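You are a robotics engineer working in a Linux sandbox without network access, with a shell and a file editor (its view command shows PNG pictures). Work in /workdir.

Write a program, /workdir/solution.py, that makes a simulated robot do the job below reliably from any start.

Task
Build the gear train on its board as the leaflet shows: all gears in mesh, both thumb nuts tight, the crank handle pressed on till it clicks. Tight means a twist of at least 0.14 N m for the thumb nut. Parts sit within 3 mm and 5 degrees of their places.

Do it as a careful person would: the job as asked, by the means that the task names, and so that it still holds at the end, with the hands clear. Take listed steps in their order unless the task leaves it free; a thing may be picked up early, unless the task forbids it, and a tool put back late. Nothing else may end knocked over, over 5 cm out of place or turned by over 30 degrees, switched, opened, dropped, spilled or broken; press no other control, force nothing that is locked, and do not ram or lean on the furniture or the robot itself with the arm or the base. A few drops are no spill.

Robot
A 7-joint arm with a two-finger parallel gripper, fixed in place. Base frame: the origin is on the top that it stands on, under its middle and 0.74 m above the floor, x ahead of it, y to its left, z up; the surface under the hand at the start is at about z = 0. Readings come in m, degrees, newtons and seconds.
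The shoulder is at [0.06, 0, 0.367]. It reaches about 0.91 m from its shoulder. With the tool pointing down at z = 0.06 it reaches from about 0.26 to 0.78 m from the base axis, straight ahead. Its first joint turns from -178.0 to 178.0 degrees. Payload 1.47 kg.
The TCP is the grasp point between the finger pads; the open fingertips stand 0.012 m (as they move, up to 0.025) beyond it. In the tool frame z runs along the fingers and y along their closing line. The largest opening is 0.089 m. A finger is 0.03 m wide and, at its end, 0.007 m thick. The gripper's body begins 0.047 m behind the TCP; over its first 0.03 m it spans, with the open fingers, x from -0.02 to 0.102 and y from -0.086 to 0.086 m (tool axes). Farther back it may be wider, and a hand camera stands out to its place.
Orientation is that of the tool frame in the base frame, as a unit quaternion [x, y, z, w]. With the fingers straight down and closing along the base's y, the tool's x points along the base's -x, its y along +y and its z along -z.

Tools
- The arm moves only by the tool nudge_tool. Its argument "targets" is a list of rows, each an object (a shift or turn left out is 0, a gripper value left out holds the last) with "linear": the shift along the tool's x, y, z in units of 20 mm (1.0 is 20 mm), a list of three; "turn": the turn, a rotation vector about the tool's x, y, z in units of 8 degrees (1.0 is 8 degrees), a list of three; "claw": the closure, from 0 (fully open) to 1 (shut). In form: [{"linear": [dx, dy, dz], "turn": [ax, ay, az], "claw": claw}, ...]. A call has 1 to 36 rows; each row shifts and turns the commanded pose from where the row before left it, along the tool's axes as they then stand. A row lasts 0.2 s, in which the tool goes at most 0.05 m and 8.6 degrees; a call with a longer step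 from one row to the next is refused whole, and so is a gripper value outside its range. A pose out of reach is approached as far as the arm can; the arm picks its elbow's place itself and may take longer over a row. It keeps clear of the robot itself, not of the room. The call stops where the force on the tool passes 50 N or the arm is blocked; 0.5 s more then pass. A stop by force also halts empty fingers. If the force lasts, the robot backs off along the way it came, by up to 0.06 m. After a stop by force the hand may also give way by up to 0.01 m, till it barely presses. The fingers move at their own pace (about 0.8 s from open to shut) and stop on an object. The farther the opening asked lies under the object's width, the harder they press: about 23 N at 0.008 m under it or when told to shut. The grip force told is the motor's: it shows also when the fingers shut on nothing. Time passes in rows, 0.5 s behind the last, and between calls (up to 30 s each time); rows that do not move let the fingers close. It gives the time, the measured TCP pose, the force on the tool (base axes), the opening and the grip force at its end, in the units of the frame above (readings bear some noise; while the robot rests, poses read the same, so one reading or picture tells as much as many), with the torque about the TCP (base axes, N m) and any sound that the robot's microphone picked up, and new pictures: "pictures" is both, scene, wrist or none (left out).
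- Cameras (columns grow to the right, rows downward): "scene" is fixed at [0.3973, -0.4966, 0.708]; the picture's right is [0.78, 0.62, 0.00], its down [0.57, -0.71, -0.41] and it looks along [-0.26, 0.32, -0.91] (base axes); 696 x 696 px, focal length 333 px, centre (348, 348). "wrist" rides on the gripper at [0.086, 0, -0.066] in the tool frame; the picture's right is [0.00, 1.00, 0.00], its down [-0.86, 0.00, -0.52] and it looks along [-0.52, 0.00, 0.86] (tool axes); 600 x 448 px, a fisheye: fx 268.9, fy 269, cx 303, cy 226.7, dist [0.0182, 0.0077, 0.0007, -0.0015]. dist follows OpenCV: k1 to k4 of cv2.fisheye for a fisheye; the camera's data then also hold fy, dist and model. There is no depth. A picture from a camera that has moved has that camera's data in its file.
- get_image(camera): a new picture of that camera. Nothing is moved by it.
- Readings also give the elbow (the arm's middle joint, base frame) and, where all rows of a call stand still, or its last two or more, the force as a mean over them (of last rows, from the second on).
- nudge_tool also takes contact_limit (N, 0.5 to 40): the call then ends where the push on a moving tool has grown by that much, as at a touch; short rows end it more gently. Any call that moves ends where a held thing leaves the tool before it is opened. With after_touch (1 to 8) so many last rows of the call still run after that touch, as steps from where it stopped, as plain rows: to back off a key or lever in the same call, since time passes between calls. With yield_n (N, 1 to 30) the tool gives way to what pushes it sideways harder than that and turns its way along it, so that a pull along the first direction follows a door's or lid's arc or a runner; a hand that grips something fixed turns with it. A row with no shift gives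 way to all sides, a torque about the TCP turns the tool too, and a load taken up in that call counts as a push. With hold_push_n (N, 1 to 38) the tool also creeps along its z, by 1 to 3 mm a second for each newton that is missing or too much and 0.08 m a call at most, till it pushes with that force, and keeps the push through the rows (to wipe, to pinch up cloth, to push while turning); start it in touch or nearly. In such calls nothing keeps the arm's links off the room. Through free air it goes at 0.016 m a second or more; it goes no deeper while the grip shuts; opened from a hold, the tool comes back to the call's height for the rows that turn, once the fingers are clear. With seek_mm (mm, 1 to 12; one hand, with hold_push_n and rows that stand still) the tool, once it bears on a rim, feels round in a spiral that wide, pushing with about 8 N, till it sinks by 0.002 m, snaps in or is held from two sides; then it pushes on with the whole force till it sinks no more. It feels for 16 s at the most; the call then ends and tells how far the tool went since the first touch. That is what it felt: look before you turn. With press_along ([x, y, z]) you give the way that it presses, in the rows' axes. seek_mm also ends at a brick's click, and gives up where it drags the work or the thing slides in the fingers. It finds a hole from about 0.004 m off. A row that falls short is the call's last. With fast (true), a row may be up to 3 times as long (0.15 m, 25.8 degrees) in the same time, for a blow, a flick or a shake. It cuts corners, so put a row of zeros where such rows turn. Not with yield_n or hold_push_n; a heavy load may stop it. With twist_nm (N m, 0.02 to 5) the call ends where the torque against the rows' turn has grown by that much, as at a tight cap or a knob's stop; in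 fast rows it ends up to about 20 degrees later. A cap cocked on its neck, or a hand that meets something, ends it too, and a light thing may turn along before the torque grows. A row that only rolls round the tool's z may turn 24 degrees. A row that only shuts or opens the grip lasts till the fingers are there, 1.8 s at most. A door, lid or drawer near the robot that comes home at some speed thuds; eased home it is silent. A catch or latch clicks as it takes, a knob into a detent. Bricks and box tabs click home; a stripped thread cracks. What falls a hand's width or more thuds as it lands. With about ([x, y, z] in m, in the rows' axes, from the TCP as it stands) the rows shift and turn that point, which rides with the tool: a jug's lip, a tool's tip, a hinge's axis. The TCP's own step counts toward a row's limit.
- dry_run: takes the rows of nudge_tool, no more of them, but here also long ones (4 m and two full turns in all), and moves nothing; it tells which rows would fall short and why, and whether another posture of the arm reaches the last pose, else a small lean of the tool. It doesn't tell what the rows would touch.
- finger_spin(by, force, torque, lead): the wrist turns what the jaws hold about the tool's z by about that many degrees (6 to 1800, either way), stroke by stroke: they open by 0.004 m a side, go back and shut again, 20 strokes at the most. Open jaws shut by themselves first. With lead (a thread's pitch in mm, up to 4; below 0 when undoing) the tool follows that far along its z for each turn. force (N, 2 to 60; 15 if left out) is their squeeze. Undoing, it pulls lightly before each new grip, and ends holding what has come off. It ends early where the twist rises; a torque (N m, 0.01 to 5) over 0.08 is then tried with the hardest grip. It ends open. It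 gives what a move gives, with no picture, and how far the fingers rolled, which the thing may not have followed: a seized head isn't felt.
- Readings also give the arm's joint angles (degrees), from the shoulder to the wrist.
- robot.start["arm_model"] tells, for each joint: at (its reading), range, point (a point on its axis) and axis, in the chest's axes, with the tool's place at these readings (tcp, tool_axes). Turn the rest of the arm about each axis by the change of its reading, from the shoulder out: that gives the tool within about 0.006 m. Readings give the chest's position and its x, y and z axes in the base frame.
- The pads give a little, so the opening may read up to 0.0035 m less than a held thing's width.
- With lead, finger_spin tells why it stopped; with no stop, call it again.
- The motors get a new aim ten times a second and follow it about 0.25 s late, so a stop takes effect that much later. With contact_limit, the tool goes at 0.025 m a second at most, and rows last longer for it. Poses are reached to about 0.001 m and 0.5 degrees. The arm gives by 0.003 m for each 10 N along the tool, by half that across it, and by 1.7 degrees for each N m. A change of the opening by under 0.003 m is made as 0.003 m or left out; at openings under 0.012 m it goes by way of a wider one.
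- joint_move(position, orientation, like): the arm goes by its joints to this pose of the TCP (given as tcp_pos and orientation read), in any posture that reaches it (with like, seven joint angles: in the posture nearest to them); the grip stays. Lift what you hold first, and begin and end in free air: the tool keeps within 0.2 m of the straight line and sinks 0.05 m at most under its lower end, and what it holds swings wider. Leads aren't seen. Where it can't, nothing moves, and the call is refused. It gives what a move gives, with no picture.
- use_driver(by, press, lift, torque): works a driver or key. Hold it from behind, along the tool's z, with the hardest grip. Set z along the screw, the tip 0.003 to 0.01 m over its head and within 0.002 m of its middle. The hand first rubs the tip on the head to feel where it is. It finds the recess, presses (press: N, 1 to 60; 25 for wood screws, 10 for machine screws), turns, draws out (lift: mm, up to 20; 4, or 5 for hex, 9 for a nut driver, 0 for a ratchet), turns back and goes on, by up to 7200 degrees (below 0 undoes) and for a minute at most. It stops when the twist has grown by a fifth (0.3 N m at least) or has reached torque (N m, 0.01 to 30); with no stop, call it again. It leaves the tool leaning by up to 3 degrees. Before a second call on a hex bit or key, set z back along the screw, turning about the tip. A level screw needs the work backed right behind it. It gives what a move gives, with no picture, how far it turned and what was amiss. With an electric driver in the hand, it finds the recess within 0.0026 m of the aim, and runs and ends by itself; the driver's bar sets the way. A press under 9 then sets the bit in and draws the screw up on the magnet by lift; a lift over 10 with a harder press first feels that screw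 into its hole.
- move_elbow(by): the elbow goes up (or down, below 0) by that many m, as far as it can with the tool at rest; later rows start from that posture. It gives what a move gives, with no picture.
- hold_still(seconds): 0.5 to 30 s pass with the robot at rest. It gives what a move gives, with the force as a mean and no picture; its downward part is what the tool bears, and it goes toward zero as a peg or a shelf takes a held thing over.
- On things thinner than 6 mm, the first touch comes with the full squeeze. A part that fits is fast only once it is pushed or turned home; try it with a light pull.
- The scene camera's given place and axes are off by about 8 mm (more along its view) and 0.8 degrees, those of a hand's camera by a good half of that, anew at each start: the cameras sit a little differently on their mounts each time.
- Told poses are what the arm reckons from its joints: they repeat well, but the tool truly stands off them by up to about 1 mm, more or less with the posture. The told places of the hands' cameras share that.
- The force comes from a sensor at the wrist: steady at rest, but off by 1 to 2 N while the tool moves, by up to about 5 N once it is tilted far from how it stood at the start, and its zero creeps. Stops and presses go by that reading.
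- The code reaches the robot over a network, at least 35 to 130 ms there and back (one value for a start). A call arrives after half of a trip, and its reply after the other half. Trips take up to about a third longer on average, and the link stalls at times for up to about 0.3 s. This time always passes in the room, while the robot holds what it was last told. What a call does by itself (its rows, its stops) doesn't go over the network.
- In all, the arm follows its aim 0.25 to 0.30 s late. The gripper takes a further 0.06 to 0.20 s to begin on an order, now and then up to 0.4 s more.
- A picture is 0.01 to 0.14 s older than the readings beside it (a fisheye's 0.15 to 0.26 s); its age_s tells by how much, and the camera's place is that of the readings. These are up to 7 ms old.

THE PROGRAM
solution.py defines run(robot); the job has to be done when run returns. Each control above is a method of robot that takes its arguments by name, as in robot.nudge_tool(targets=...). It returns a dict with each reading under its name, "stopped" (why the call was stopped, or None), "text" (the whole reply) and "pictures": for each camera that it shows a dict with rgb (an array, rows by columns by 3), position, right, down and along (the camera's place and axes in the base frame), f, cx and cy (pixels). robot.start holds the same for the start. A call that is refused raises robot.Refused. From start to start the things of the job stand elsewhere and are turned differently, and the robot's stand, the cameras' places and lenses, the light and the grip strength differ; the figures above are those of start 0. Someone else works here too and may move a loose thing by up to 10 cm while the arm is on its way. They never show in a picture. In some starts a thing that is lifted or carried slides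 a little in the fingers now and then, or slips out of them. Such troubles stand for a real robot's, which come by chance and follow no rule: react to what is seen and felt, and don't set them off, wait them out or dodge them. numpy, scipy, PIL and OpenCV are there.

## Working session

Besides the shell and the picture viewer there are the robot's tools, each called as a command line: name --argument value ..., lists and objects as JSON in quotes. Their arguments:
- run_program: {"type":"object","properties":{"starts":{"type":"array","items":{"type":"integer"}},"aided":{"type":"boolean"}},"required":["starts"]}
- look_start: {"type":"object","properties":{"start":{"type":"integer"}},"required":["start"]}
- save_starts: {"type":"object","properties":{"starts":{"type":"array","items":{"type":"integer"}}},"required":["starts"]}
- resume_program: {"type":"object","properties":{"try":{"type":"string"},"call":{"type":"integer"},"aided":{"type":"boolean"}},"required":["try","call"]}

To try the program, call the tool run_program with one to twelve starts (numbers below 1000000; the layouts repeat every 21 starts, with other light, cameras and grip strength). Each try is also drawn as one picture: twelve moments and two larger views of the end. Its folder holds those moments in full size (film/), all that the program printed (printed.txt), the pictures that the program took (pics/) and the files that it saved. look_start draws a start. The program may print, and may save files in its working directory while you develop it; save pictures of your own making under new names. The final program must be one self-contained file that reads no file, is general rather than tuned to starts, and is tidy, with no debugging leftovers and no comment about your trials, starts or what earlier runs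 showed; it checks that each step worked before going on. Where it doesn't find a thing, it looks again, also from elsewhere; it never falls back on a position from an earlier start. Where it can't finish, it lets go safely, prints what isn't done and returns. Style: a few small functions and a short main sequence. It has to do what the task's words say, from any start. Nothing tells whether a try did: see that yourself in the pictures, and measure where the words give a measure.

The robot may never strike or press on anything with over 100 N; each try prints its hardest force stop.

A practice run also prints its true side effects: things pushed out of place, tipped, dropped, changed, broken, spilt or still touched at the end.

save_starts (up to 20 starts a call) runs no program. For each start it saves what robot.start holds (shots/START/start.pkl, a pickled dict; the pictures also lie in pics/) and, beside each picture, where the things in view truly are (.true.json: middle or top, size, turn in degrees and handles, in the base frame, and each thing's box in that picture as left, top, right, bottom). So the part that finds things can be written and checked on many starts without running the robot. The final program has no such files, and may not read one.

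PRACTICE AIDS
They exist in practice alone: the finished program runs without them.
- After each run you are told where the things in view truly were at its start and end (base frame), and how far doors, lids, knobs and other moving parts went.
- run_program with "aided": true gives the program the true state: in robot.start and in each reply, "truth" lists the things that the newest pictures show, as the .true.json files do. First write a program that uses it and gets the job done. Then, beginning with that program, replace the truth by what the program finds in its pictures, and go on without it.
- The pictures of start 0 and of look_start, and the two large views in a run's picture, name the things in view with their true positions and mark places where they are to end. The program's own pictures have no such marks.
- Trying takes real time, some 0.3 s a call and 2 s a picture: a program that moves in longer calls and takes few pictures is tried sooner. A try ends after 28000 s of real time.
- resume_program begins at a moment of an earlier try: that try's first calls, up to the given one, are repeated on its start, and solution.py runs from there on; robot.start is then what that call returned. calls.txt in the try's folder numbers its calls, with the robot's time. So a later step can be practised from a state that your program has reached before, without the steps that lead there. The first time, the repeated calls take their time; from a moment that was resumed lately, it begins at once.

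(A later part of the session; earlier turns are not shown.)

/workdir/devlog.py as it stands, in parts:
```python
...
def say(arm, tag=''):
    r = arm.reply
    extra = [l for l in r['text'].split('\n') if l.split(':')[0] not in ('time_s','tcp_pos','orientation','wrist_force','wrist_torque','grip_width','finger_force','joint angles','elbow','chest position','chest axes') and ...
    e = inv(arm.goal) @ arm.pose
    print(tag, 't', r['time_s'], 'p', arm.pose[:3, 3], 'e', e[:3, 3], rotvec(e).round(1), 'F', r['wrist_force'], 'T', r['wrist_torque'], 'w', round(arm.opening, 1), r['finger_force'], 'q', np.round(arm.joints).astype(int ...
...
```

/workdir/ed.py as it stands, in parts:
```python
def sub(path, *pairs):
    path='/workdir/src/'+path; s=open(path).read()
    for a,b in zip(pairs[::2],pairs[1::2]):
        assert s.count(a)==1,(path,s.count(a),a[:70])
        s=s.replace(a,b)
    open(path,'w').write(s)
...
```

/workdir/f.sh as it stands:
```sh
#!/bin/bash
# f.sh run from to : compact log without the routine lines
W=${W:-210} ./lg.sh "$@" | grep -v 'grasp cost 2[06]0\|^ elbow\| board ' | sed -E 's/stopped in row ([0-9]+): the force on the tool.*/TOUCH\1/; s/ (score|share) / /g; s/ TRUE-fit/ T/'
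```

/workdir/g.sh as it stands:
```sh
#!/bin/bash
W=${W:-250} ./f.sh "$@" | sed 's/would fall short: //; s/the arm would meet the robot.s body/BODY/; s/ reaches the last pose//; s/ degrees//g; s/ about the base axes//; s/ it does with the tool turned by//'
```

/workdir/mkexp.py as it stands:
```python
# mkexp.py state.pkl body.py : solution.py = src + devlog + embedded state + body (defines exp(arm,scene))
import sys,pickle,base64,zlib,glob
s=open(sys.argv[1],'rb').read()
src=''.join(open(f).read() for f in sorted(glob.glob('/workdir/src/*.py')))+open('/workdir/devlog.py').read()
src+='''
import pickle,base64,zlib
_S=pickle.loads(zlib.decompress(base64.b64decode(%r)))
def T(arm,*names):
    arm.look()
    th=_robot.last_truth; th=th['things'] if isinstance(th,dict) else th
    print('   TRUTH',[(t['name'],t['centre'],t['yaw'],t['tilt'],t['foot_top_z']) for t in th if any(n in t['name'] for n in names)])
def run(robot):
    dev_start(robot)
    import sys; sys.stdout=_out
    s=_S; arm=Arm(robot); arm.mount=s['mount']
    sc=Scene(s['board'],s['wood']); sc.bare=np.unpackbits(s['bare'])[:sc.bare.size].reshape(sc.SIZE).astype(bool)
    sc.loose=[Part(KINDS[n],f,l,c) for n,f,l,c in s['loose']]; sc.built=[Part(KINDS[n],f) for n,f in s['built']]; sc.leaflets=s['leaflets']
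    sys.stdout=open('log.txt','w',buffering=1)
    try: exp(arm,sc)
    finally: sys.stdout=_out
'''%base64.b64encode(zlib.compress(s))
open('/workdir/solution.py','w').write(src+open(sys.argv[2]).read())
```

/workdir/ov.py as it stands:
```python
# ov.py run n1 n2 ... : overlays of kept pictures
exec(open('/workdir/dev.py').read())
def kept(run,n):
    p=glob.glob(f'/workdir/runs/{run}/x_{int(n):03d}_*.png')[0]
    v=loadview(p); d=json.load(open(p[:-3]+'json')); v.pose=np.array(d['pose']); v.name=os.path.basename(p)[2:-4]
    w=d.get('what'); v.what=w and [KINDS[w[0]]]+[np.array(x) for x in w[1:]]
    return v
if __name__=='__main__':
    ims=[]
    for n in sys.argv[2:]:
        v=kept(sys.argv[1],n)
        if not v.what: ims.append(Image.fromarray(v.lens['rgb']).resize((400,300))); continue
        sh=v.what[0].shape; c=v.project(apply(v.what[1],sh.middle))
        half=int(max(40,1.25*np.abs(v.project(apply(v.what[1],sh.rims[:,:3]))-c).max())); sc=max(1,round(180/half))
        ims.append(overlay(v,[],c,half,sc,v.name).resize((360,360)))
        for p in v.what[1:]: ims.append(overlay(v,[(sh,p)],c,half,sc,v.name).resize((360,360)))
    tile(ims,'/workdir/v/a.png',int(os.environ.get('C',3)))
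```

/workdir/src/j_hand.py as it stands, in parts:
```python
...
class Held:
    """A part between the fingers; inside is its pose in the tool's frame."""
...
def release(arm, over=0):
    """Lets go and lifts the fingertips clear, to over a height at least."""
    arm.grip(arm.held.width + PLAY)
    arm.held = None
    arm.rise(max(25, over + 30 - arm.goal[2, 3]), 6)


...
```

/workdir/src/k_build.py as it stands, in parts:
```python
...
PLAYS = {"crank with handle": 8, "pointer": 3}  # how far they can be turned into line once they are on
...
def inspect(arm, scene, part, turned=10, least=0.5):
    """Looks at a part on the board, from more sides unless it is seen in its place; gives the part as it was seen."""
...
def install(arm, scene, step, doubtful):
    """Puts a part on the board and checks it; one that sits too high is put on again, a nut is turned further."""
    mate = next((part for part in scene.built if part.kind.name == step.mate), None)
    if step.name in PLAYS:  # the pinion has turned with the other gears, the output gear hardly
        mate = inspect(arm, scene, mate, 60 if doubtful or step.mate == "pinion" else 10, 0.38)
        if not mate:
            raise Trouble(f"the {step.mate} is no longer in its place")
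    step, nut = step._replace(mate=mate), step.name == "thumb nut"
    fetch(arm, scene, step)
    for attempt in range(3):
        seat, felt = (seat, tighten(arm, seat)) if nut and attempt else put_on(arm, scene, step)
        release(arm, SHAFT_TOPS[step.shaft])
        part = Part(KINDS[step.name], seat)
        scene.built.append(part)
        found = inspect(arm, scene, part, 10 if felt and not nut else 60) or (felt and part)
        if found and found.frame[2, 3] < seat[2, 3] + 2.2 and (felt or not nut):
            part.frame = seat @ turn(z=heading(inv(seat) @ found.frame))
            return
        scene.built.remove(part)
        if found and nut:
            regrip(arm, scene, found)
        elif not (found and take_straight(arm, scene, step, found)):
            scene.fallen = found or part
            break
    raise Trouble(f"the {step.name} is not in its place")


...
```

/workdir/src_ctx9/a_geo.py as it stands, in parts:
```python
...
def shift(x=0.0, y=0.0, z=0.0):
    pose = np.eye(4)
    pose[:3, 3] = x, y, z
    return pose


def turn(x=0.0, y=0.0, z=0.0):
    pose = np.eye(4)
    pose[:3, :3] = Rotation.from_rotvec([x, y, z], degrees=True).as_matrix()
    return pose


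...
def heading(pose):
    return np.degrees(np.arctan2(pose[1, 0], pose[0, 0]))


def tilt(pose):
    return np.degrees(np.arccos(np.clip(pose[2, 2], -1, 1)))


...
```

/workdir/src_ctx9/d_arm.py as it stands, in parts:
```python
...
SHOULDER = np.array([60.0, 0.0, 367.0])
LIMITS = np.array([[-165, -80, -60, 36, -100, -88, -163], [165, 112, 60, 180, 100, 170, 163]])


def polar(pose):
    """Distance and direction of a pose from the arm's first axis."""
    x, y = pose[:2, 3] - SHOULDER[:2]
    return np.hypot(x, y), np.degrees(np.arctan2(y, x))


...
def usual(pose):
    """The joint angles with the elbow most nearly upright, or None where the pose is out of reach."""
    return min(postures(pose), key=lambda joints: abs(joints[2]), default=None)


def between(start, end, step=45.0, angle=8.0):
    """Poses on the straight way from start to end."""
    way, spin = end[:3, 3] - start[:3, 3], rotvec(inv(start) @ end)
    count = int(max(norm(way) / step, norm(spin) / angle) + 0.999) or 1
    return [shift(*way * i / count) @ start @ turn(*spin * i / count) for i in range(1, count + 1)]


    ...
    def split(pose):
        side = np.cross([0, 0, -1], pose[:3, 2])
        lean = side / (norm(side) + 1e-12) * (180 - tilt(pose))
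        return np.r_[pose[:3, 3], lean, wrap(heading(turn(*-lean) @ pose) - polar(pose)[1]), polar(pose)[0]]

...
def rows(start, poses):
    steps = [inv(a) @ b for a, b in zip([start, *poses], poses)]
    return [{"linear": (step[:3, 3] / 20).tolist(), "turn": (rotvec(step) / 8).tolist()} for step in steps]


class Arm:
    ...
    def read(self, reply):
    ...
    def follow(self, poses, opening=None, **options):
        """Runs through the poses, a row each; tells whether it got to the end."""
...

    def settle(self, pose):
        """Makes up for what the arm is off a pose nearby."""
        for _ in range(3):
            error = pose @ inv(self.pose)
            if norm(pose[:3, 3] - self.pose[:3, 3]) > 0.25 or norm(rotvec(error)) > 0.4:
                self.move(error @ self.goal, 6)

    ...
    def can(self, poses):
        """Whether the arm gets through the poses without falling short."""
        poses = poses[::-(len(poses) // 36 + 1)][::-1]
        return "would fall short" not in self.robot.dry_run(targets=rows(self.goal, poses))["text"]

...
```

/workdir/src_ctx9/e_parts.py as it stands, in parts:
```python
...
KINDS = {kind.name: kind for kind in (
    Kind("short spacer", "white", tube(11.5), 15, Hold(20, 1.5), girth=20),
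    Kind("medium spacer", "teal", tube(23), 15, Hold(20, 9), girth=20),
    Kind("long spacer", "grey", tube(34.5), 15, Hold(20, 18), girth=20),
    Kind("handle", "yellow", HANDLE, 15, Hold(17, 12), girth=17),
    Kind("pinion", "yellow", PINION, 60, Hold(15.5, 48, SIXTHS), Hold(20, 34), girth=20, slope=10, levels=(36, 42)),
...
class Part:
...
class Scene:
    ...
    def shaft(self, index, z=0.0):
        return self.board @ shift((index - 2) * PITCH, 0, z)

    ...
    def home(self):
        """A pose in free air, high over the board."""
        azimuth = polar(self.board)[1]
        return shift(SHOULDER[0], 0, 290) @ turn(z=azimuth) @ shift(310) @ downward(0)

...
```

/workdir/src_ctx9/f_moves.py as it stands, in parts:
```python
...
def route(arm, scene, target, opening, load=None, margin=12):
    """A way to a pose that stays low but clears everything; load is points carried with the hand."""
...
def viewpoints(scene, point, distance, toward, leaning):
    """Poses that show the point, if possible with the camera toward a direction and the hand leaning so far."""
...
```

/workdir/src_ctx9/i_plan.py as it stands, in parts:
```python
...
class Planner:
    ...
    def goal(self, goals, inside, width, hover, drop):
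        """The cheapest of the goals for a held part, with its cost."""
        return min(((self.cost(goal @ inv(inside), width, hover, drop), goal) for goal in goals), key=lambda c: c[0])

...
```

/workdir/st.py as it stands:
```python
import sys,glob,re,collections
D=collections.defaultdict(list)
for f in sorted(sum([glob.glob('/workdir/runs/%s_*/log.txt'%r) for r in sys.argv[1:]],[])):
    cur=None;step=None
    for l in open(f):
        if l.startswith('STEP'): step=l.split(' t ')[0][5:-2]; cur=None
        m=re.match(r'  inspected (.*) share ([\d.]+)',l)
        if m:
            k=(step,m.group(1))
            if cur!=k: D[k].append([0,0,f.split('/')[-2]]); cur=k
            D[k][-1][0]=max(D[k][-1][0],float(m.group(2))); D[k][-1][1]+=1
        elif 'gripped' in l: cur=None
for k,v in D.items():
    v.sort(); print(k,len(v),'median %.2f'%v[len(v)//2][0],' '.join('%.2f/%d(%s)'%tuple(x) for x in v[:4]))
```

```bash
cd /workdir; W=330 ./g.sh 041_start120 'STEP crank with' 'XXX' | cut -c1-300; ./g.sh 041_start123 'STEP output gear 4 0' 'STEP short spacer 2' | grep -v "grasp cost" | cut -c1-200 | head -30
```

```text
STEP crank with handle 0 0 t 1343.7
 inspected pinion 0.52 [-0.15 -0.22 0.05] yaw 123.0  x_071_seat
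 located crank with handle 0 0.82 0.84 [85.24 -473.82 17.79] -87.77443782775727 x_072_near
 grasp cost 22 (15, -1, 25)
 gripped t 1371.3 p [84.9 -461.6 29.8] F [0.1, -0.4, -0.1] w 24.8 27.8 q [-86, 34, -1, 139, 1, -8, 0] 
 in hand [0.38 0.48 0.43 0.31 0.38 0.35 0.38 0.27] [0.9 0.21 1.29] [0.14 -0.07 -1.41]  x_073_held
 lowered to 71.5, left -0.1 t 1388.3 p [259.5 4.1 102.2] F [-0.2, -0.8, 0.0] w 24.8 28.6 q [-27, -15, 28, 177, 54, 27, -143] | 
 lowered to 72.0, left -0.6 t 1388.3 p [259.5 4.1 102.2] F [-0.2, -0.8, 0.0] w 24.8 28.6 q [-27, -15, 28, 177, 54, 27, -143] | 
 lowered to 68.0, left 0.3 t 1389.8 p [260. 4.3 99.1] F [-0.4, -0.6, -0.4] w 24.8 27.7 q [-26, -13, 28, 177, 55, 25, -144] | 
 unwind [-26.3 -14.6 27.5 177.4 56. 26.1 -141.8] False
 inspected crank with handle 0.38 [-0.06 0.01 1.84] yaw 170.2  x_074_seat
 inspected crank with handle 0.42 [0.04 -0.05 4.15] yaw 176.2  x_075_seat
 inspected crank with handle 0.41 [0.01 -0.09 5.3] yaw 174.2  x_076_seat
STEP pointer 4 0 t 1422.9
 inspected output gear 0.71 [0.09 -0.06 -0.52] yaw 60.2  x_077_seat
 located pointer 0 0.74 0.71 [202.4 -412.75 4.77] 158.574613045321 x_078_near
 grasp cost 12 (0, -132, 25)
 gripped t 1452.1 p [213.3 -417. 26.5] F [0.1, -0.6, -0.2] w 24.5 27.4 q [-52, 35, -14, 131, 27, 17, 112] 
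 in hand [0.58 0.71 0.69 0.65 0.66 0.63 0.6 0.62] [-1.33 0.94 0.07] [-0.12 0.08 -0.14]  x_079_held
 lowered to 71.5, left -0.6 t 1465.7 p [259.8 -206.2 97.5] F [-1.5, -0.7, -0.3] w 24.5 27.8 q [-40, 1, -6, 166, 3, 13, 41] | 
 lowered to 71.5, left -0.6 t 1465.7 p [259.8 -206.2 97.5] F [-1.5, -0.7, -0.3] w 24.5 27.8 q [-40, 1, -6, 166, 3, 13, 41] | 
 lowered to 67.5, left 0.6 t 1467.2 p [259.8 -206.4 94.7] F [-1.4, -2.2, 0.5] w 24.5 27.9 q [-39, 1, -6, 166, 4, 12, 40] | 
 inspected pointer 0.86 [0.08 -0. -0.55] yaw 1.1  x_080_seat
The gear train is built.
STEP output gear 4 0 t 409.8
 located output gear 0 0.82 0.74 [468.93 45.85 11.99] 20.162107398289752 x_044_near
 gripped t 424.8 p [468.9 45.8 38.] F [0.7, 0.1, 0.1] w 17.3 27.9 q [-6, 29, 10, 139, -19, 14, 0] 
Setback: the output gear has slid in the fingers
 t 426.0 p [466.4 45.4 48.8] F [0.5, -0.1, -0.2] w 17.3 27.7 q [-7, 26, 11, 140, -18, 15, 0] | 
 lowered to -0.3, left 0.4 t 435.3 p [462.5 -294.1 38.1] F [0.2, -0.1, 0.1] w 16.7 28.0 q [-37, 37, 0, 120, 0, 23, -6] | 
STEP output gear 4 1 t 437.9
 located output gear 0 0.77 0.75 [462.08 -293.04 11.99] -18.65450931007348 x_045_near
 gripped t 450.6 p [462.3 -293.5 38.2] F [0.3, -0.2, 0.4] w 15.6 27.3 q [-39, 37, 2, 120, -3, 23, -16] 
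 HEARD 'thud' t 453.9 p [465.4 -167.3 127.5] F [0.2, 0.4, 0.2] w 0.0 22.8 q [-32, 16, 9, 135, -5, 29, -21] | heard: thud / stopped in row 8: the held thing left the tool; the commanded pose is now the
Setback: the output gear is not in the fingers
 t 453.9 p [465.4 -167.3 127.5] F [0.2, 0.4, 0.2] w 0.0 22.8 q [-32, 16, 9, 135, -5, 29, -21] | heard: thud / stopped in row 8: the held thing left the tool; the commanded pose is now the measured one
STEP output gear 4 2 t 457.5
 searched output gear 0.51 [463.89 -243.19 2.17] tilt 22 
 crown [0.6 0.59 0.62]
 level [] free 0.74
 located output gear 0 0.80 0.73 [465.92 -242.4 11.98] -11.089116168884676 x_049_near
 gripped t 494.7 p [466. -242.7 37.8] F [0.0, 0.3, 0.3] w 15.6 27.9 q [-41, 35, 8, 126, -13, 21, -10] 
 in hand [0.4 0.55 0.5 0.49 0.49 0.35 0.3 0.14] [0.5 -0.81 1.34] [0.19 0.33 -0.26]  x_050_held
 lowered to 68.0, left 0.4 t 506.7 p [470.1 -102.8 107.6] F [0.4, 0.1, 0.0] w 15.6 28.5 q [-35, 18, 19, 138, -14, 26, -18] | 
 lowered to 67.5, left -0.3 t 507.5 p [470. -102.8 106.4] F [0.5, 0.1, -0.1] w 15.6 28.0 q [-34, 18, 19, 138, -14, 26, -18] | 
 lowered to 55.5, left -0.1 t 510.5 p [469.9 -102.5 94.6] F [0.3, -0.4, -0.2] w 15.6 27.7 q [-34, 20, 18, 138, -15, 24, -17] | 
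 inspected output gear 0.71 [0.04 -0.05 -0.46] yaw 59.9  x_051_seat
STEP medium spacer 1 0 t 517.5
 located medium spacer 0 0.72 0.77 [591.24 -193.2 11.37] 0.0 x_052_near
 gripped t 532.3 p [592.1 -193.1 34.6] F [-0.1, -0.1, 0.5] w 20.1 27.9 q [-29, 46, 10, 103, -13, 32, 3] 
 in hand [0.74 0.63 0.59 0.6 0.61 0.4 0.48 0.18] [0.89 -0.53 0.27] [-0.02 0.27 0.]  x_053_held
 lowered to 81.0, left 0.1 t 545.1 p [358.5 8.6 116.] F [2.6, 0.8, 0.7] w 20.1 28.2 q [-22, -3, 25, 164, 3, 19, 0] | 
 lowered to 47.0, left 1.3 t 548.5 p [358.4 8.8 83.2] F [3.7, -0.2, 1.3] w 20.1 27.9 q [-21, 7, 20, 163, -11, 11, 10] | 
 lowered to 43.0, left -0.1 t 550.3 p [358.5 8.6 77.8] F [3.3, 0.1, 1.1] w 20.1 28.2 q [-20, 8, 18, 163, -14, 10, 12] | 
```

```bash
cd /workdir; ls runs/041_start120/film runs/041_start120/x_0[6-9]*png | tr '\n' ' '
```

```text
runs/041_start120/x_060_near.png runs/041_start120/x_061_held.png runs/041_start120/x_062_seat.png runs/041_start120/x_063_near.png runs/041_start120/x_064_near.png runs/041_start120/x_065_near.png runs/041_start120/x_066_hole.png runs/041_start120/x_067_near.png runs/041_start120/x_068_held.png runs/041_start120/x_069_crank.png runs/041_start120/x_070_near.png runs/041_start120/x_071_seat.png runs/041_start120/x_072_near.png runs/041_start120/x_073_held.png runs/041_start120/x_074_seat.png runs/041_start120/x_075_seat.png runs/041_start120/x_076_seat.png runs/041_start120/x_077_seat.png runs/041_start120/x_078_near.png runs/041_start120/x_079_held.png runs/041_start120/x_080_seat.png  runs/041_start120/film: 00_0s.png 01_52s.png 02_85s.png 03_144s.png 04_231s.png 05_368s.png 06_509s.png 07_699s.png 08_865s.png 09_1071s.png 10_1257s.png 11_1480s.png 
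```

```bash
cd /workdir; C=4 python ov.py 041_start120 74 75 76; python - <<'EOF'
from PIL import Image
a=Image.open('/workdir/v/a.png'); b=Image.open('/workdir/runs/041_start120/x_073_held.png').resize((480,358)); 
a.paste(b,(720,360)); a.save('/workdir/v/a.png')
EOF
cat src/f_moves.py; awk '$2>1385 && $2<1424' runs/041_start120/calls.txt | tr '\n' ';'
```

```text
# ---------------------------------------------------------------- getting about

def strain(scene, grid, pose):
    """How far the elbow has to swing aside for a pose; infinite where it is out of reach or the forearm lacks room."""
    barred = any(norm((pose - other)[:2, 3]) < 30 and norm(rotvec(inv(other) @ pose)) < 25 for other in scene.barred)
    joints = None if barred or abs(wrap(heading(pose) - polar(pose)[1])) > 152 else usual(pose)
    return np.inf if joints is None or scene.arm_gap(grid, pose, joints) < 0 else abs(joints[2])


def route(arm, scene, target, opening, load=None, margin=12):
    """A way to a pose that stays low but clears everything; load is points carried with the hand."""
    between_fingers = skin((-15.5 - margin, -opening / 2, 24), (15.5 + margin, opening / 2, 25), 5)
    grid, points = scene.heights(), np.vstack([hand_points(round(opening), margin), between_fingers])
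    grid[grid == PLATE.top] = PLATE_TOP  # the column is passed by, not flown over
    if norm(target[:2, 3] - arm.goal[:2, 3]) > 40:
        grid = np.maximum(grid, max([part.pose[2, 3] + part.kind.shape.top for part in scene.loose], default=60))
    if load is not None:
        points = np.vstack([points] + [load + [x, y, 0] for x in (-margin, margin) for y in (-margin, margin)])
    ends = [shift(z=min(arm.goal[2, 3], target[2, 3]) - pose[2, 3]) @ pose for pose in (arm.goal, target)]
    way = across(*ends)
    lifts = np.array([margin - min(scene.gap(grid, pose, points) for pose in between(a, b, 12) + [a])
                      for a, b in zip(way, way[1:])])
    lifts = np.maximum(np.r_[lifts, target[2, 3] - ends[1][2, 3]], np.r_[arm.goal[2, 3] - ends[0][2, 3], lifts])
    for i, pose in enumerate(way):
        joints = usual(shift(z=lifts[i]) @ pose)
        if joints is not None:
            lifts[i] += max(margin - scene.arm_gap(grid, shift(z=lifts[i]) @ pose, joints), 0)
    lifts = (lifts - 22.0 * abs(np.subtract.outer(*[np.arange(len(way))] * 2))).max(1).clip(0)
    if lifts.max() > 300:
        return None
    way = [shift(z=lift) @ pose for lift, pose in zip(lifts, way)]
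    return between(arm.goal, way[0], 30) + way + [way[-1]] * 2 + between(way[-1], target, 30)


def passage(arm, scene, target, opening, load=None, then=()):
    """A way to a pose that also allows the poses that are to follow, or None; the arm may first go home to unwind."""
    opening, home = max(arm.opening, opening or 0), scene.home()
    contorted = np.abs(arm.joints[[2, 4]]).max() > 95 and norm(target[:2, 3] - arm.goal[:2, 3]) > 60
    poses = route(arm, scene, target, opening, load)
    if poses is None or (not contorted and arm.can([*poses, *then])):
        return poses
    if contorted or norm(arm.goal - home) > 1:
        print('  unwind', arm.joints, contorted)  # DEV
        way = route(arm, scene, home, opening, load)
        if way and arm.can(way):
            arm.follow(way)
        else:
            arm.rise(home[2, 3] - arm.goal[2, 3], 12)
        arm.unwind(home)
        poses = route(arm, scene, target, opening, load)
        if poses is not None and arm.can([*poses, *then]):
            return poses
    if poses: print('  cannot', arm.robot.dry_run(targets=rows(arm.goal, [*poses, *then][::-2][::-1]))['text'][:300])  # DEV
    return None


def travel(arm, scene, target, opening=None, load=None, then=(), poses=None):
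    """Goes to a pose, by the given poses or by a way that it finds."""
    poses = poses or passage(arm, scene, target, opening, load, then)
    if poses is None or not arm.follow(poses, opening):
        if arm.held:
            arm.held.check(arm)
        scene.barred.append(target)
        raise Trouble("the way is barred")
    joints = usual(target)
    if joints is not None and abs(arm.joints[2]) > abs(joints[2]) + 20:
        before = arm.joints  # DEV
        arm.read(arm.robot.move_elbow(by=0.25))
        print('    elbow', before.round(), arm.joints.round(), (inv(target) @ arm.pose)[:3, 3])  # DEV


def viewpoints(scene, point, distance, toward, leaning):
    """Poses that show the point, if possible with the camera toward a direction and the hand leaning so far."""
    grid, azimuth = scene.heights(), polar(shift(*point))[1]
    wanted = 0 if toward is None else wrap(toward - azimuth)
    choices = sorted(itertools.product(range(-45, 30, 10), range(-180, 180, 20), (0, 40, 80)),
                     key=lambda c: abs(c[0] - leaning) + abs(c[1]) / (5 if toward is None else 1) + c[2])
    for lean, roll, back in choices:
        eye = CAMERA + (distance + back) * np.array([-0.4, 0, 0.917])
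        pose = shift(*point) @ downward(azimuth + wanted + roll, lean) @ shift(*-eye)
        if (polar(pose)[0] > 170 and scene.gap(grid, pose, np.linspace(CAMERA, eye, 30)[:-7]) > 0
                and scene.gap(grid, pose, hand_points(89, 12)) > 13 and strain(scene, grid, pose) < 15):
            yield pose


def view_of(arm, scene, point, distance, toward=None, leaning=-3):
    """A picture of the point, or None where the arm gets to no viewpoint."""
    for pose in itertools.islice(viewpoints(scene, point, distance, toward, leaning), 4):
        with contextlib.suppress(Trouble):
            travel(arm, scene, pose, 89)
            return arm.look()
    return None


688 1385.4 s nudge_tool;689 1388.3 s nudge_tool;690 1389.8 s nudge_tool;691 1390.7 s nudge_tool;692 1391.7 s nudge_tool;693 1392.9 s nudge_tool;694 1393.1 s dry_run;695 1393.4 s dry_run;696 1394.3 s nudge_tool;697 1397.9 s joint_move;698 1398.1 s dry_run;699 1401.4 s nudge_tool;700 1402.5 s nudge_tool;701 1403.1 s dry_run;702 1408.4 s nudge_tool;703 1409.6 s move_elbow;704 1410.7 s nudge_tool;705 1411.3 s dry_run;706 1420.5 s nudge_tool;707 1421.8 s move_elbow;708 1422.9 s nudge_tool;709 1423.7 s dry_run;
```

View /workdir/v/a.png

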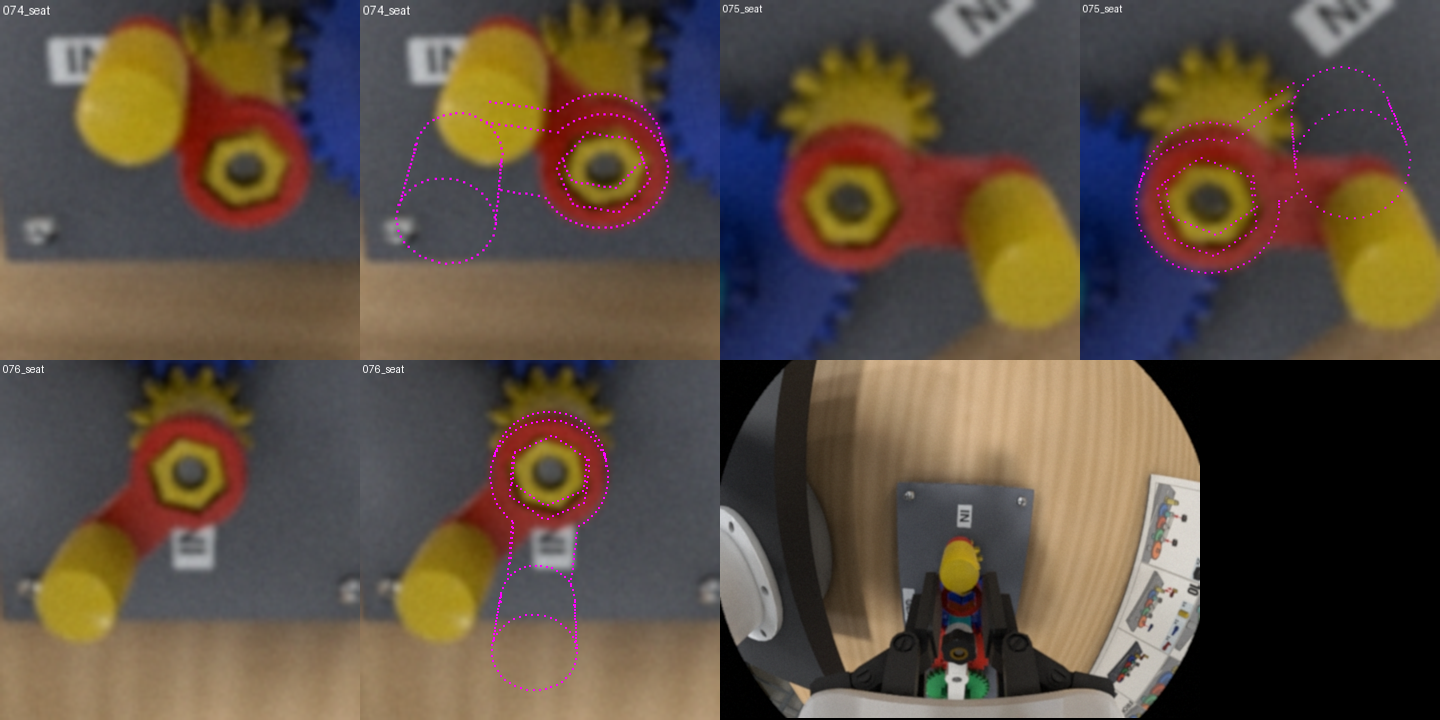

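```bash
cd /workdir; python - <<'EOF'
import glob,re
for d in sorted(glob.glob('runs/03[0-4]_*')+glob.glob('runs/04[01]_*')):
    C=[l.split() for l in open(d+'/calls.txt')]
    L=open(d+'/log.txt').read().split('\n')
    U=[]
    step=''
    for i,l in enumerate(L):
        if l.startswith('STEP'): step=l.split(' t ')[0][5:]
        if 'unwind' in l: U.append((step,l.split()[-1],L[i-1].split(' t ')[0].strip()[:22]))
    J=[i for i,c in enumerate(C) if c[3]=='joint_move']
    out=[]
    for k,i in enumerate(J):
        dt=float(C[i-1][1])-float(C[i-2][1])
        if dt<2.0: out.append('%s dt %.1f call %d'%(U[k] if len(U)==len(J) else '?',dt,i+1))
    print(d[5:],len(J),len(U),out) if out else 0
EOF
```

```text
030_start51 2 2 ["('short spacer 2 2', 'False', 'lowered to 21.0, left ') dt 0.8 call 144"]
030_start56 2 4 ['? dt 0.8 call 266']
040_start114 3 3 ["('crank with handle 0 0', 'False', 'lowered to 68.0, left ') dt 0.8 call 736"]
041_start120 1 1 ["('crank with handle 0 0', 'False', 'lowered to 68.0, left ') dt 0.9 call 697"]
```

```bash
cd /workdir; ls runs/041_start120/state_13*; cat > e13.py <<'EOF'
def exp(arm,sc):
    say(arm,'here'); T(arm,'crank')
    az=polar(arm.goal)[1]
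    for slant in (0,0.15,0.3,0.6,1.2):
        way=between(arm.goal, turn(z=az)@shift(slant*165,0,165)@turn(z=-az)@arm.goal,12)
        print(slant,[usual(p) is not None for p in way].count(False), arm.robot.dry_run(targets=rows(arm.goal,way))['text'][:330].replace('\n',' '))
    sc.built.append(Part(KINDS['crank with handle'],sc.shaft(0,68)@turn(z=180)))
    for p in list(itertools.islice(viewpoints(sc,sc.built[-1].middle,170,heading(sc.board)+90,5),1))+[sc.home()]:
        way=route(arm,sc,p,89)
        print(np.array([[*q[:3,3],polar(q)[0],180-tilt(q),usual(q) is not None] for q in way[:5]]).round(0))
        print(arm.robot.dry_run(targets=rows(arm.goal,way[:36]))['text'][:330])
EOF
python mkexp.py runs/041_start120/state_1343.pkl e13.py
```

```text
runs/041_start120/state_1343.pkl
```

resume_program --try "041_start120" --call 693 --aided true

```text
start 120: the program ran to its end; ended at 1395 s after 8 calls; force stops 0; side effects: none; picture: runs/042_start120/film.png
truly, at the start (base frame, m): drive pinion middle [0.489, 0.214, 0.029], turned 179.0 degrees; double gear middle [0.34, 0.334, 0.011], turned 50.0 degrees; double gear middle [0.262, 0.187, 0.011], turned -29.0 degrees; double gear middle [0.142, 0.332, 0.011], turned -23.0 degrees; output gear middle [0.399, -0.054, 0.012], turned 71.0 degrees; short spacer middle [0.546, -0.373, 0.006], turned 169.0 degrees; short spacer middle [0.278, -0.46, 0.006], turned 145.0 degrees; medium spacer middle [0.424, -0.134, 0.012], turned 99.0 degrees; medium spacer middle [0.181, -0.309, 0.012], turned 9.0 degrees; long spacer middle [0.317, -0.489, 0.017], turned 178.0 degrees; bridge bar middle [0.375, -0.339, 0.005], turned 96.0 degrees; hand crank middle [0.083, -0.159, 0.011],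 turned -75.0 degrees; output pointer middle [0.204, -0.414, 0.005], turned 158.0 degrees; thumb nut middle [0.243, -0.319, 0.007], turned 149.0 degrees; thumb nut middle [0.475, -0.365, 0.007], turned -70.0 degrees; crank handle middle [0.358, -0.172, 0.009], turned 159.0 degrees
truly, at the end (base frame, m): drive pinion middle [0.26, 0.005, 0.05], turned -148.0 degrees; double gear middle [0.26, -0.047, 0.032], turned -50.0 degrees; double gear middle [0.26, -0.1, 0.043], turned -172.0 degrees; double gear middle [0.26, -0.152, 0.055], turned -136.0 degrees; output gear middle [0.26, -0.205, 0.068], turned 31.0 degrees; medium spacer middle [0.26, -0.047, 0.055], turned 143.0 degrees; bridge bar middle [0.26, -0.1, 0.071], turned 90.0 degrees; hand crank middle [0.26, 0.018, 0.079], turned 92.0 degrees; output pointer middle [0.204, -0.414, 0.005], turned 158.0 degrees; thumb nut middle [0.26, -0.047, 0.084], turned -141.0 degrees; thumb nut middle [0.26, -0.153, 0.084], turned -22.0 degrees; crank handle middle [0.259, 0.035, 0.09], turned -39.0 degrees; gear train leaflet middle [0.579, -0.1, 0.133], turned -90.0 degrees
```

```bash
cd /workdir; cat runs/042_start120/log.txt | cut -c1-420
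```

```text
here t 1392.9 p [259.5   3.9 101.8] e [0. 0. 0.] [ 0.  0. -0.] F [-0.2, -0.5, -0.1] T [0.07, -0.04, -0.01] w 35.5 0.1 q [-26, -15, 28, 177, 56, 26, -142] | out of reach, approached as far as the arm can: row 2 (row 2: the arm would meet the robot's body; short by 0.005 m and 0.0 degrees)
   TRUTH [('hand crank', [0.26, 0.018, 0.079], 92.0, 4, [0.066, 0.092]), ('crank handle', [0.259, 0.035, 0.09], -39.0, 4, [0.076, 0.104])]
0 0 would fall short: row 1, 2, 3, 4, 5, 6, 7, 8, 9, 10, 11, 12, 13, 14 (row 1: the arm would meet the robot's body; short by 0.012 m and 0.0 degrees; another posture of the arm reaches the last pose)
0.15 0 would fall short: row 1, 2, 3, 4, 5, 6, 7, 8, 9, 10, 11, 12, 13, 14 (row 1: the arm would meet the robot's body; short by 0.012 m and 0.0 degrees; another posture of the arm reaches the last pose)
0.3 0 every row is in reach
0.6 0 every row is in reach
1.2 0 every row is in reach
[[260.   4. 119. 200.  15.   1.]
 [260.   4. 136. 200.  15.   1.]
 [260.   4. 136. 200.  15.   1.]
 [282.   6. 137. 222.  13.   1.]
 [295.   7. 137. 235.  12.   1.]]
would fall short: row 1, 2, 14 (row 1: the arm would meet the robot's body; short by 0.017 m and 0.0 degrees; another posture of the arm reaches the last pose)
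[[260.   4. 118. 200.  15.   1.]
 [260.   4. 135. 200.  15.   1.]
 [260.   4. 135. 200.  15.   1.]
 [282.  -5. 135. 222.  14.   1.]
 [295. -14. 134. 235.  13.   1.]]
would fall short: row 1, 2 (row 1: the arm would meet the robot's body; short by 0.017 m and 0.0 degrees; another posture of the arm reaches the last pose)
```

```bash
cd /workdir; python st.py 040 041 | cut -c1-200; cat src/h_fallen.py
```

```text
('short spacer 2', 'short spacer') 44 median 0.73 0.52/1(041_start129) 0.61/1(040_start119) 0.61/1(041_start125) 0.62/1(041_start127)
('medium spacer 3', 'medium spacer') 23 median 0.70 0.16/3(040_start117) 0.59/1(041_start129) 0.61/1(040_start115) 0.62/1(041_start120)
('long spacer 4', 'long spacer') 22 median 0.59 0.52/1(040_start113) 0.54/1(040_start109) 0.55/1(040_start112) 0.55/1(040_start115)
('pinion 0', 'pinion') 22 median 0.65 0.56/1(041_start120) 0.59/1(040_start112) 0.63/1(040_start111) 0.63/1(040_start115)
('blue gear 1', 'blue gear') 22 median 0.65 0.59/1(041_start126) 0.60/1(041_start127) 0.61/1(041_start120) 0.61/1(041_start124)
('red gear 2', 'red gear') 22 median 0.67 0.62/1(041_start120) 0.62/1(041_start124) 0.64/1(040_start112) 0.65/1(040_start111)
('green gear 3', 'green gear') 22 median 0.68 0.60/1(040_start115) 0.60/1(041_start123) 0.60/1(041_start124) 0.60/1(041_start125)
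('output gear 4', 'output gear') 22 median 0.74 0.67/1(040_start115) 0.67/1(041_start124) 0.69/1(041_start125) 0.70/1(041_start126)
('medium spacer 1', 'medium spacer') 22 median 0.68 0.59/1(041_start126) 0.59/1(041_start129) 0.59/1(041_start131) 0.61/1(040_start111)
('bridge bar 2', 'bridge bar') 22 median 0.80 0.69/1(041_start127) 0.71/1(041_start125) 0.73/1(041_start131) 0.74/1(041_start120)
('thumb nut 1', 'thumb nut') 22 median 0.79 0.57/1(041_start131) 0.66/1(040_start115) 0.66/1(041_start125) 0.72/1(041_start129)
('thumb nut 3', 'thumb nut') 22 median 0.77 0.61/1(041_start120) 0.65/1(040_start115) 0.67/1(041_start123) 0.70/1(041_start129)
('crank with handle 0', 'pinion') 22 median 0.65 0.52/1(041_start120) 0.58/1(040_start115) 0.61/1(040_start112) 0.61/1(040_start116)
('crank with handle 0', 'crank with handle') 22 median 0.55 0.42/3(041_start120) 0.51/1(040_start111) 0.52/1(040_start118) 0.52/1(041_start123)
('pointer 4', 'output gear') 25 median 0.71 0.66/1(040_start115) 0.68/1(041_start123) 0.68/1(041_start124) 0.69/1(041_start123)
('pointer 4', 'pointer') 23 median 0.88 0.34/3(041_start123) 0.79/1(040_start115) 0.86/1(040_start114) 0.86/1(041_start120)


# ---------------------------------------------------------------- finding a part that has fallen

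class Clues:
    """What a picture says about a missing part: votes are 1 where it may be seen, -1 where it cannot be."""

    def __init__(self, scene, view, kind):
        view.pose = inv(board_in(view, scene)) @ view.pose
        self.view, plan, family = view, Plan(scene, view), family_of(kind.colour)
        like, face = plan.family == family, plan.mask(FACE, scene.board)
        hidden = ~plan.seen | plan.mask(PLATE, np.eye(4), 2) | plan.mask(LEAFLET, scene.leaflets[0])
        covered = plan.mask(FITTINGS, scene.board, 2)
        if family == family_of("grey") and (face & like & ~hidden).any():  # the board is a bluer grey than the parts
            blueness = cv2.GaussianBlur(plan.tints[..., 1] - plan.tints[..., 0], (0, 0), 1)
            covered |= plan.mask(BOARD, scene.board, 2) & ~face
            like &= ~covered & (~face | (blueness < np.median(blueness[face & like & ~hidden]) - 0.06))
        for part in scene.built + scene.loose:
            mask = plan.mask(part.kind.shape, part.pose, 2)
            hidden, covered = hidden | (mask & (family_of(part.kind.colour) == family)), covered | mask
        like = np.uint8(like & ~hidden)
        for operation, size in ((cv2.MORPH_OPEN, 3), (cv2.MORPH_CLOSE, 7), (cv2.MORPH_OPEN, 6)):
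            like = cv2.morphologyEx(like, operation, np.ones((size, size)))
        self.plan, self.votes = plan, np.float32(np.where(like, 1, np.where(hidden, 0, np.where(covered, -0.2, -1))))

    def around(self, points, size):
        """The mean vote round where each point would be seen."""
        return self.plan.sample(cv2.blur(self.votes, (size, size)), points)

    def of(self, shape, pose):
        """The sum of the votes for a shape at a pose, and their number."""
        votes = self.votes[self.plan.mask(shape, pose)]
        return votes.sum(), len(votes)


def likely_places(clues, kind, near):
    """The middles of the places at which all pictures show something like the part; the best first."""
    x, y, z = np.meshgrid(*[np.arange(-200, 201, 4.0)] * 2, np.arange(5, 115, 4.0))
    points = np.stack([x + near[0], y + near[1], z], -1).reshape(101, -1, 3)
    votes = np.mean([clue.around(points, int(kind.shape.width * 0.7)) for clue in clues], 0)
    while votes.max() > 0.25:
        peak = points[np.unravel_index(votes.argmax(), votes.shape)]
        close = norm(points - peak, axis=-1) < 1.5 * kind.shape.radius + 10
        yield points[close & (votes > 0.7 * votes.max())].mean(0)
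        votes[close] = 0


def fit_outline(clues, kind, place):
    """The pose near a place at which a part's outline gets most votes, by random steps from many starts."""
    shape, dice = kind.shape, np.random.default_rng(0)

    def rated(centre):
        pose = centre @ shift(*-shape.middle)
        return (sum(clue.of(shape, pose)[0] for clue in clues) if tilt(pose) < 110 else -np.inf), centre

    def improved(result, steps, size):
        for scale in np.geomspace(size, size / 3, steps):
            move = dice.normal(0, scale, 6) * np.repeat(dice.permutation([0, 1]) * [1, 90 / shape.radius], 3)
            result = best([result, rated(shift(*move[:3]) @ result[1] @ turn(*move[3:]))])
        return result

    results = [rated(shift(*place) @ turn(z=yaw) @ turn(x=lean) @ turn(z=spin))
               for yaw, lean, spin in dice.uniform(0, [360, 100, 360], (200, 3))]
    for count, steps, size in ((16, 40, 4), (4, 150, 2)):
        results = [improved(result, steps, size) for result in sorted(results, key=lambda result: -result[0])[:count]]
    pose = best(results)[1] @ shift(*-shape.middle)
    votes, count = np.sum([clue.of(shape, pose) for clue in clues], 0)
    return votes / max(count, 1), pose


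def right_side(views, gear, pose):
    """A gear's outline does not tell which side is up; its crown does, by showing."""
    shares = [max(refine([view], gear.crown, pose @ turn(z=yaw), np.eye(4), [2, 2, 1, 0, 0, 4], (5, 3, 2, 1.5))[0]
                  for yaw in range(0, 60, 8)) for view in views]
    print('    crown', np.array(shares))  # DEV
    return pose if np.mean(shares) > 0.22 else pose @ shift(z=5) @ turn(x=180) @ shift(z=-5)


def resting(scene, views, kind, pose):
    """The part at about a pose: flat on what is under it, unless the edges in the pictures show that it leans."""
    shape, middle, period = kind.shape, shift(*kind.shape.middle), kind.rests[0].period
    if kind.name.endswith("gear"):
        pose = right_side(views, shape, pose)
    floors = {0, BOARD_TOP, *scene.heights()[scene.cells(apply(pose, shape.rims[:, :3]))]}
    results = list(level_fits(views, kind, pose, floors, 7))
    share, centre = best([refine(views, shape, pose @ middle @ turn(z=yaw), inv(middle), [2, 2, 2, 4, 4, 4])
                          for yaw in range(0, 60 if period == 60 else 1, 4)])
    pose = centre @ inv(middle) if share > 0.35 else pose
    leaning = [Part(kind, pose @ turn(z=spin) @ inv(rest.pose), lying, 0.6) for lying, rest in enumerate(kind.rests)
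               for spin in range(0, 360 if period < 180 and 50 < tilt(rest.pose) < 120 else 1, 3)]
    print('    level', np.sort([r[0] for r in results])[::-1][:4], 'free %.2f' % share)  # DEV
    return best(results + [(max(share - 0.1, 0.45), min(leaning, key=lambda part: tilt(part.frame)))])[1]


def search(arm, scene, kind, near):
    """Looks from three sides for a part that may have come to rest anyhow; gives None where it is not seen."""
    views = [view_of(arm, scene, [*near[:2], 30], 220, polar(shift(*near))[1] + side, 10) for side in (100, 0, -100)]
    for view in filter(None, views): keep(view, 'search')  # DEV
    dev_search(arm, scene, kind, near)  # DEV
    clues = [Clues(scene, view, kind) for view in views if view]
    places = itertools.islice(likely_places(clues, kind, near), 3) if len(clues) > 1 else []
    share, pose = best([(0, None)] + [fit_outline(clues, kind, place) for place in places])
    print('  searched', kind.name, 'share %.2f' % share, *([] if pose is None else [apply(pose, kind.shape.middle), 'tilt %.0f' % tilt(pose), dev_truth(clues[0].view, kind, pose)]))  # DEV
    return resting(scene, [clue.view for clue in clues], kind, pose) if share > 0.4 else None
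```

```bash
cd /workdir; python - <<'EOF'
from ed import *
sub('d_arm.py','''    def settle(self, pose):''','''    def climb(self, height, step):
        """Goes up to a height, slanting from or toward the robot where the way straight up is out of reach."""
        self.rise(height - self.goal[2, 3], step)
        while height - self.goal[2, 3] > 1 and not self.reply["stopped"]:
            rise, outward = min(height - self.goal[2, 3], 50), turn(z=polar(self.goal)[1])[:3, 0]
            ends = [shift(*rise * (slant * outward + [0, 0, 1])) @ self.goal for slant in SLANTS]
            way = next(filter(self.can, (between(self.goal, end, step) for end in ends)), None)
            if not (way and self.follow(way)):
                break

    def settle(self, pose):''',
'''165, 112, 60, 180, 100, 170, 163]])
''','''165, 112, 60, 180, 100, 170, 163]])
SLANTS = (0, 0.3, -0.3, 0.6, -0.6, 1.2, -1.2)
''')
sub('f_moves.py','arm.rise(home[2, 3] - arm.goal[2, 3], 12)','arm.climb(home[2, 3], 12)',
'''        if way and arm.can(way):
            arm.follow(way)
        else:
''','''        if not (way and arm.can(way) and arm.follow(way)):
''')
sub('j_hand.py','arm.rise(max(25, over + 30 - arm.goal[2, 3]), 6)','arm.climb(max(arm.goal[2, 3] + 25, over + 30), 6)')
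sub('k_build.py','''        found = inspect(arm, scene, part, 10 if felt and not nut else 60) or (felt and part)
''','''        found = inspect(arm, scene, part, 10 if felt and not nut else 60, 0.38 if felt else 0.5)
        found = found or (felt and step.name not in PLAYS and part)  # what went down a shaft cannot come off
''')
EOF
grep -n "arm.unwind" -B8 -A3 src/f_moves.py; cat > e13.py <<'EOF'
def exp(arm,sc):
    arm.held=Held(KINDS['crank with handle'],np.eye(4),25)
    release(arm,76); say(arm,'released'); 
    part=Part(KINDS['crank with handle'],sc.shaft(0,68)@turn(z=180)); sc.built.append(part)
    inspect(arm,sc,part); T(arm,'crank')
EOF
python mkexp.py runs/041_start120/state_1343.pkl e13.py
```

```text
41-    poses = route(arm, scene, target, opening, load)
42-    if poses is None or (not contorted and arm.can([*poses, *then])):
43-        return poses
44-    if contorted or norm(arm.goal - home) > 1:
45-        print('  unwind', arm.joints, contorted)  # DEV
46-        way = route(arm, scene, home, opening, load)
47-        if not (way and arm.can(way) and arm.follow(way)):
48-            arm.climb(home[2, 3], 12)
49:        arm.unwind(home)
50-        poses = route(arm, scene, target, opening, load)
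51-        if poses is not None and arm.can([*poses, *then]):
52-            return poses
```

resume_program --try "041_start120" --call 691 --aided true

```text
start 120: the program ran to its end; ended at 1408 s after 13 calls; force stops 0; side effects: none; picture: runs/043_start120/film.png
truly, at the start (base frame, m): drive pinion middle [0.489, 0.214, 0.029], turned 179.0 degrees; double gear middle [0.34, 0.334, 0.011], turned 50.0 degrees; double gear middle [0.262, 0.187, 0.011], turned -29.0 degrees; double gear middle [0.142, 0.332, 0.011], turned -23.0 degrees; output gear middle [0.399, -0.054, 0.012], turned 71.0 degrees; short spacer middle [0.546, -0.373, 0.006], turned 169.0 degrees; short spacer middle [0.278, -0.46, 0.006], turned 145.0 degrees; medium spacer middle [0.424, -0.134, 0.012], turned 99.0 degrees; medium spacer middle [0.181, -0.309, 0.012], turned 9.0 degrees; long spacer middle [0.317, -0.489, 0.017], turned 178.0 degrees; bridge bar middle [0.375, -0.339, 0.005], turned 96.0 degrees; hand crank middle [0.083, -0.159, 0.011], turned -75.0 degrees; output pointer middle [0.204, -0.414, 0.005], turned 158.0 degrees; thumb nut middle [0.243, -0.319, 0.007], turned 149.0 degrees; thumb nut middle [0.475, -0.365, 0.007], turned -70.0 degrees; crank handle middle [0.358, -0.172, 0.009], turned 159.0 degrees
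truly, at the end (base frame, m): drive pinion middle [0.26, 0.005, 0.05], turned -148.0 degrees; double gear middle [0.26, -0.047, 0.032], turned -50.0 degrees; double gear middle [0.26, -0.1, 0.043], turned -172.0 degrees; double gear middle [0.26, -0.152, 0.055], turned -136.0 degrees; output gear middle [0.26, -0.205, 0.068], turned 31.0 degrees; short spacer middle [0.26, -0.1, 0.06], turned -85.0 degrees; medium spacer middle [0.26, -0.047, 0.055], turned 143.0 degrees; bridge bar middle [0.26, -0.1, 0.071], turned 90.0 degrees; hand crank middle [0.26, 0.018, 0.079], turned 92.0 degrees; output pointer middle [0.204, -0.414, 0.005], turned 158.0 degrees; thumb nut middle [0.26, -0.047, 0.084], turned -141.0 degrees; thumb nut middle [0.26, -0.153, 0.084], turned -22.0 degrees; crank handle middle [0.259, 0.035, 0.09], turned -39.0 degrees; gear train leaflet middle [0.579, -0.1, 0.133], turned -90.0 degrees
```

```bash
cd /workdir; cat runs/043_start120/log.txt | cut -c1-300; tail -22 runs/043_start120/calls.txt | tr '\n' ';'
```

```text
released t 1394.7 p [266.3   3.8 123.6] e [-0.52  0.18  0.28] [-0.1  0.1 -0.2] F [-0.1, -0.5, -0.3] T [0.08, -0.03, -0.01] w 35.5 0.0 q [-28, -23, 27, 177, 49, 34, -136] | 
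  unwind [ -28.   -23.    27.4  177.3   49.1   33.9 -135.8] False
    board 0.58 [-0.11  0.29  0.21]
  inspected crank with handle share 0.51 [-0.   -0.    0.07] yaw 179.6 TRUE-fit [ 1.9 -0.2  6.7] tilt 4/0
      -> x_001_seat
   TRUTH [('hand crank', [0.26, 0.018, 0.079], 92.0, 4, [0.066, 0.092]), ('crank handle', [0.259, 0.035, 0.09], -39.0, 4, [0.076, 0.104])]
683 1380.0 s nudge_tool;684 1381.0 s move_elbow;685 1382.1 s nudge_tool;686 1383.6 s nudge_tool;687 1384.5 s nudge_tool;688 1385.4 s nudge_tool;689 1388.3 s nudge_tool;690 1389.8 s nudge_tool;691 1390.7 s nudge_tool;692 1391.8 s nudge_tool;693 1392.9 s nudge_tool;694 1393.0 s dry_run;695 1393.2 s dry_run;696 1394.7 s nudge_tool;697 1394.9 s dry_run;698 1395.2 s dry_run;699 1399.9 s nudge_tool;700 1401.6 s joint_move;701 1401.8 s dry_run;702 1405.1 s nudge_tool;703 1406.2 s nudge_tool;704 1407.8 s nudge_tool;
```

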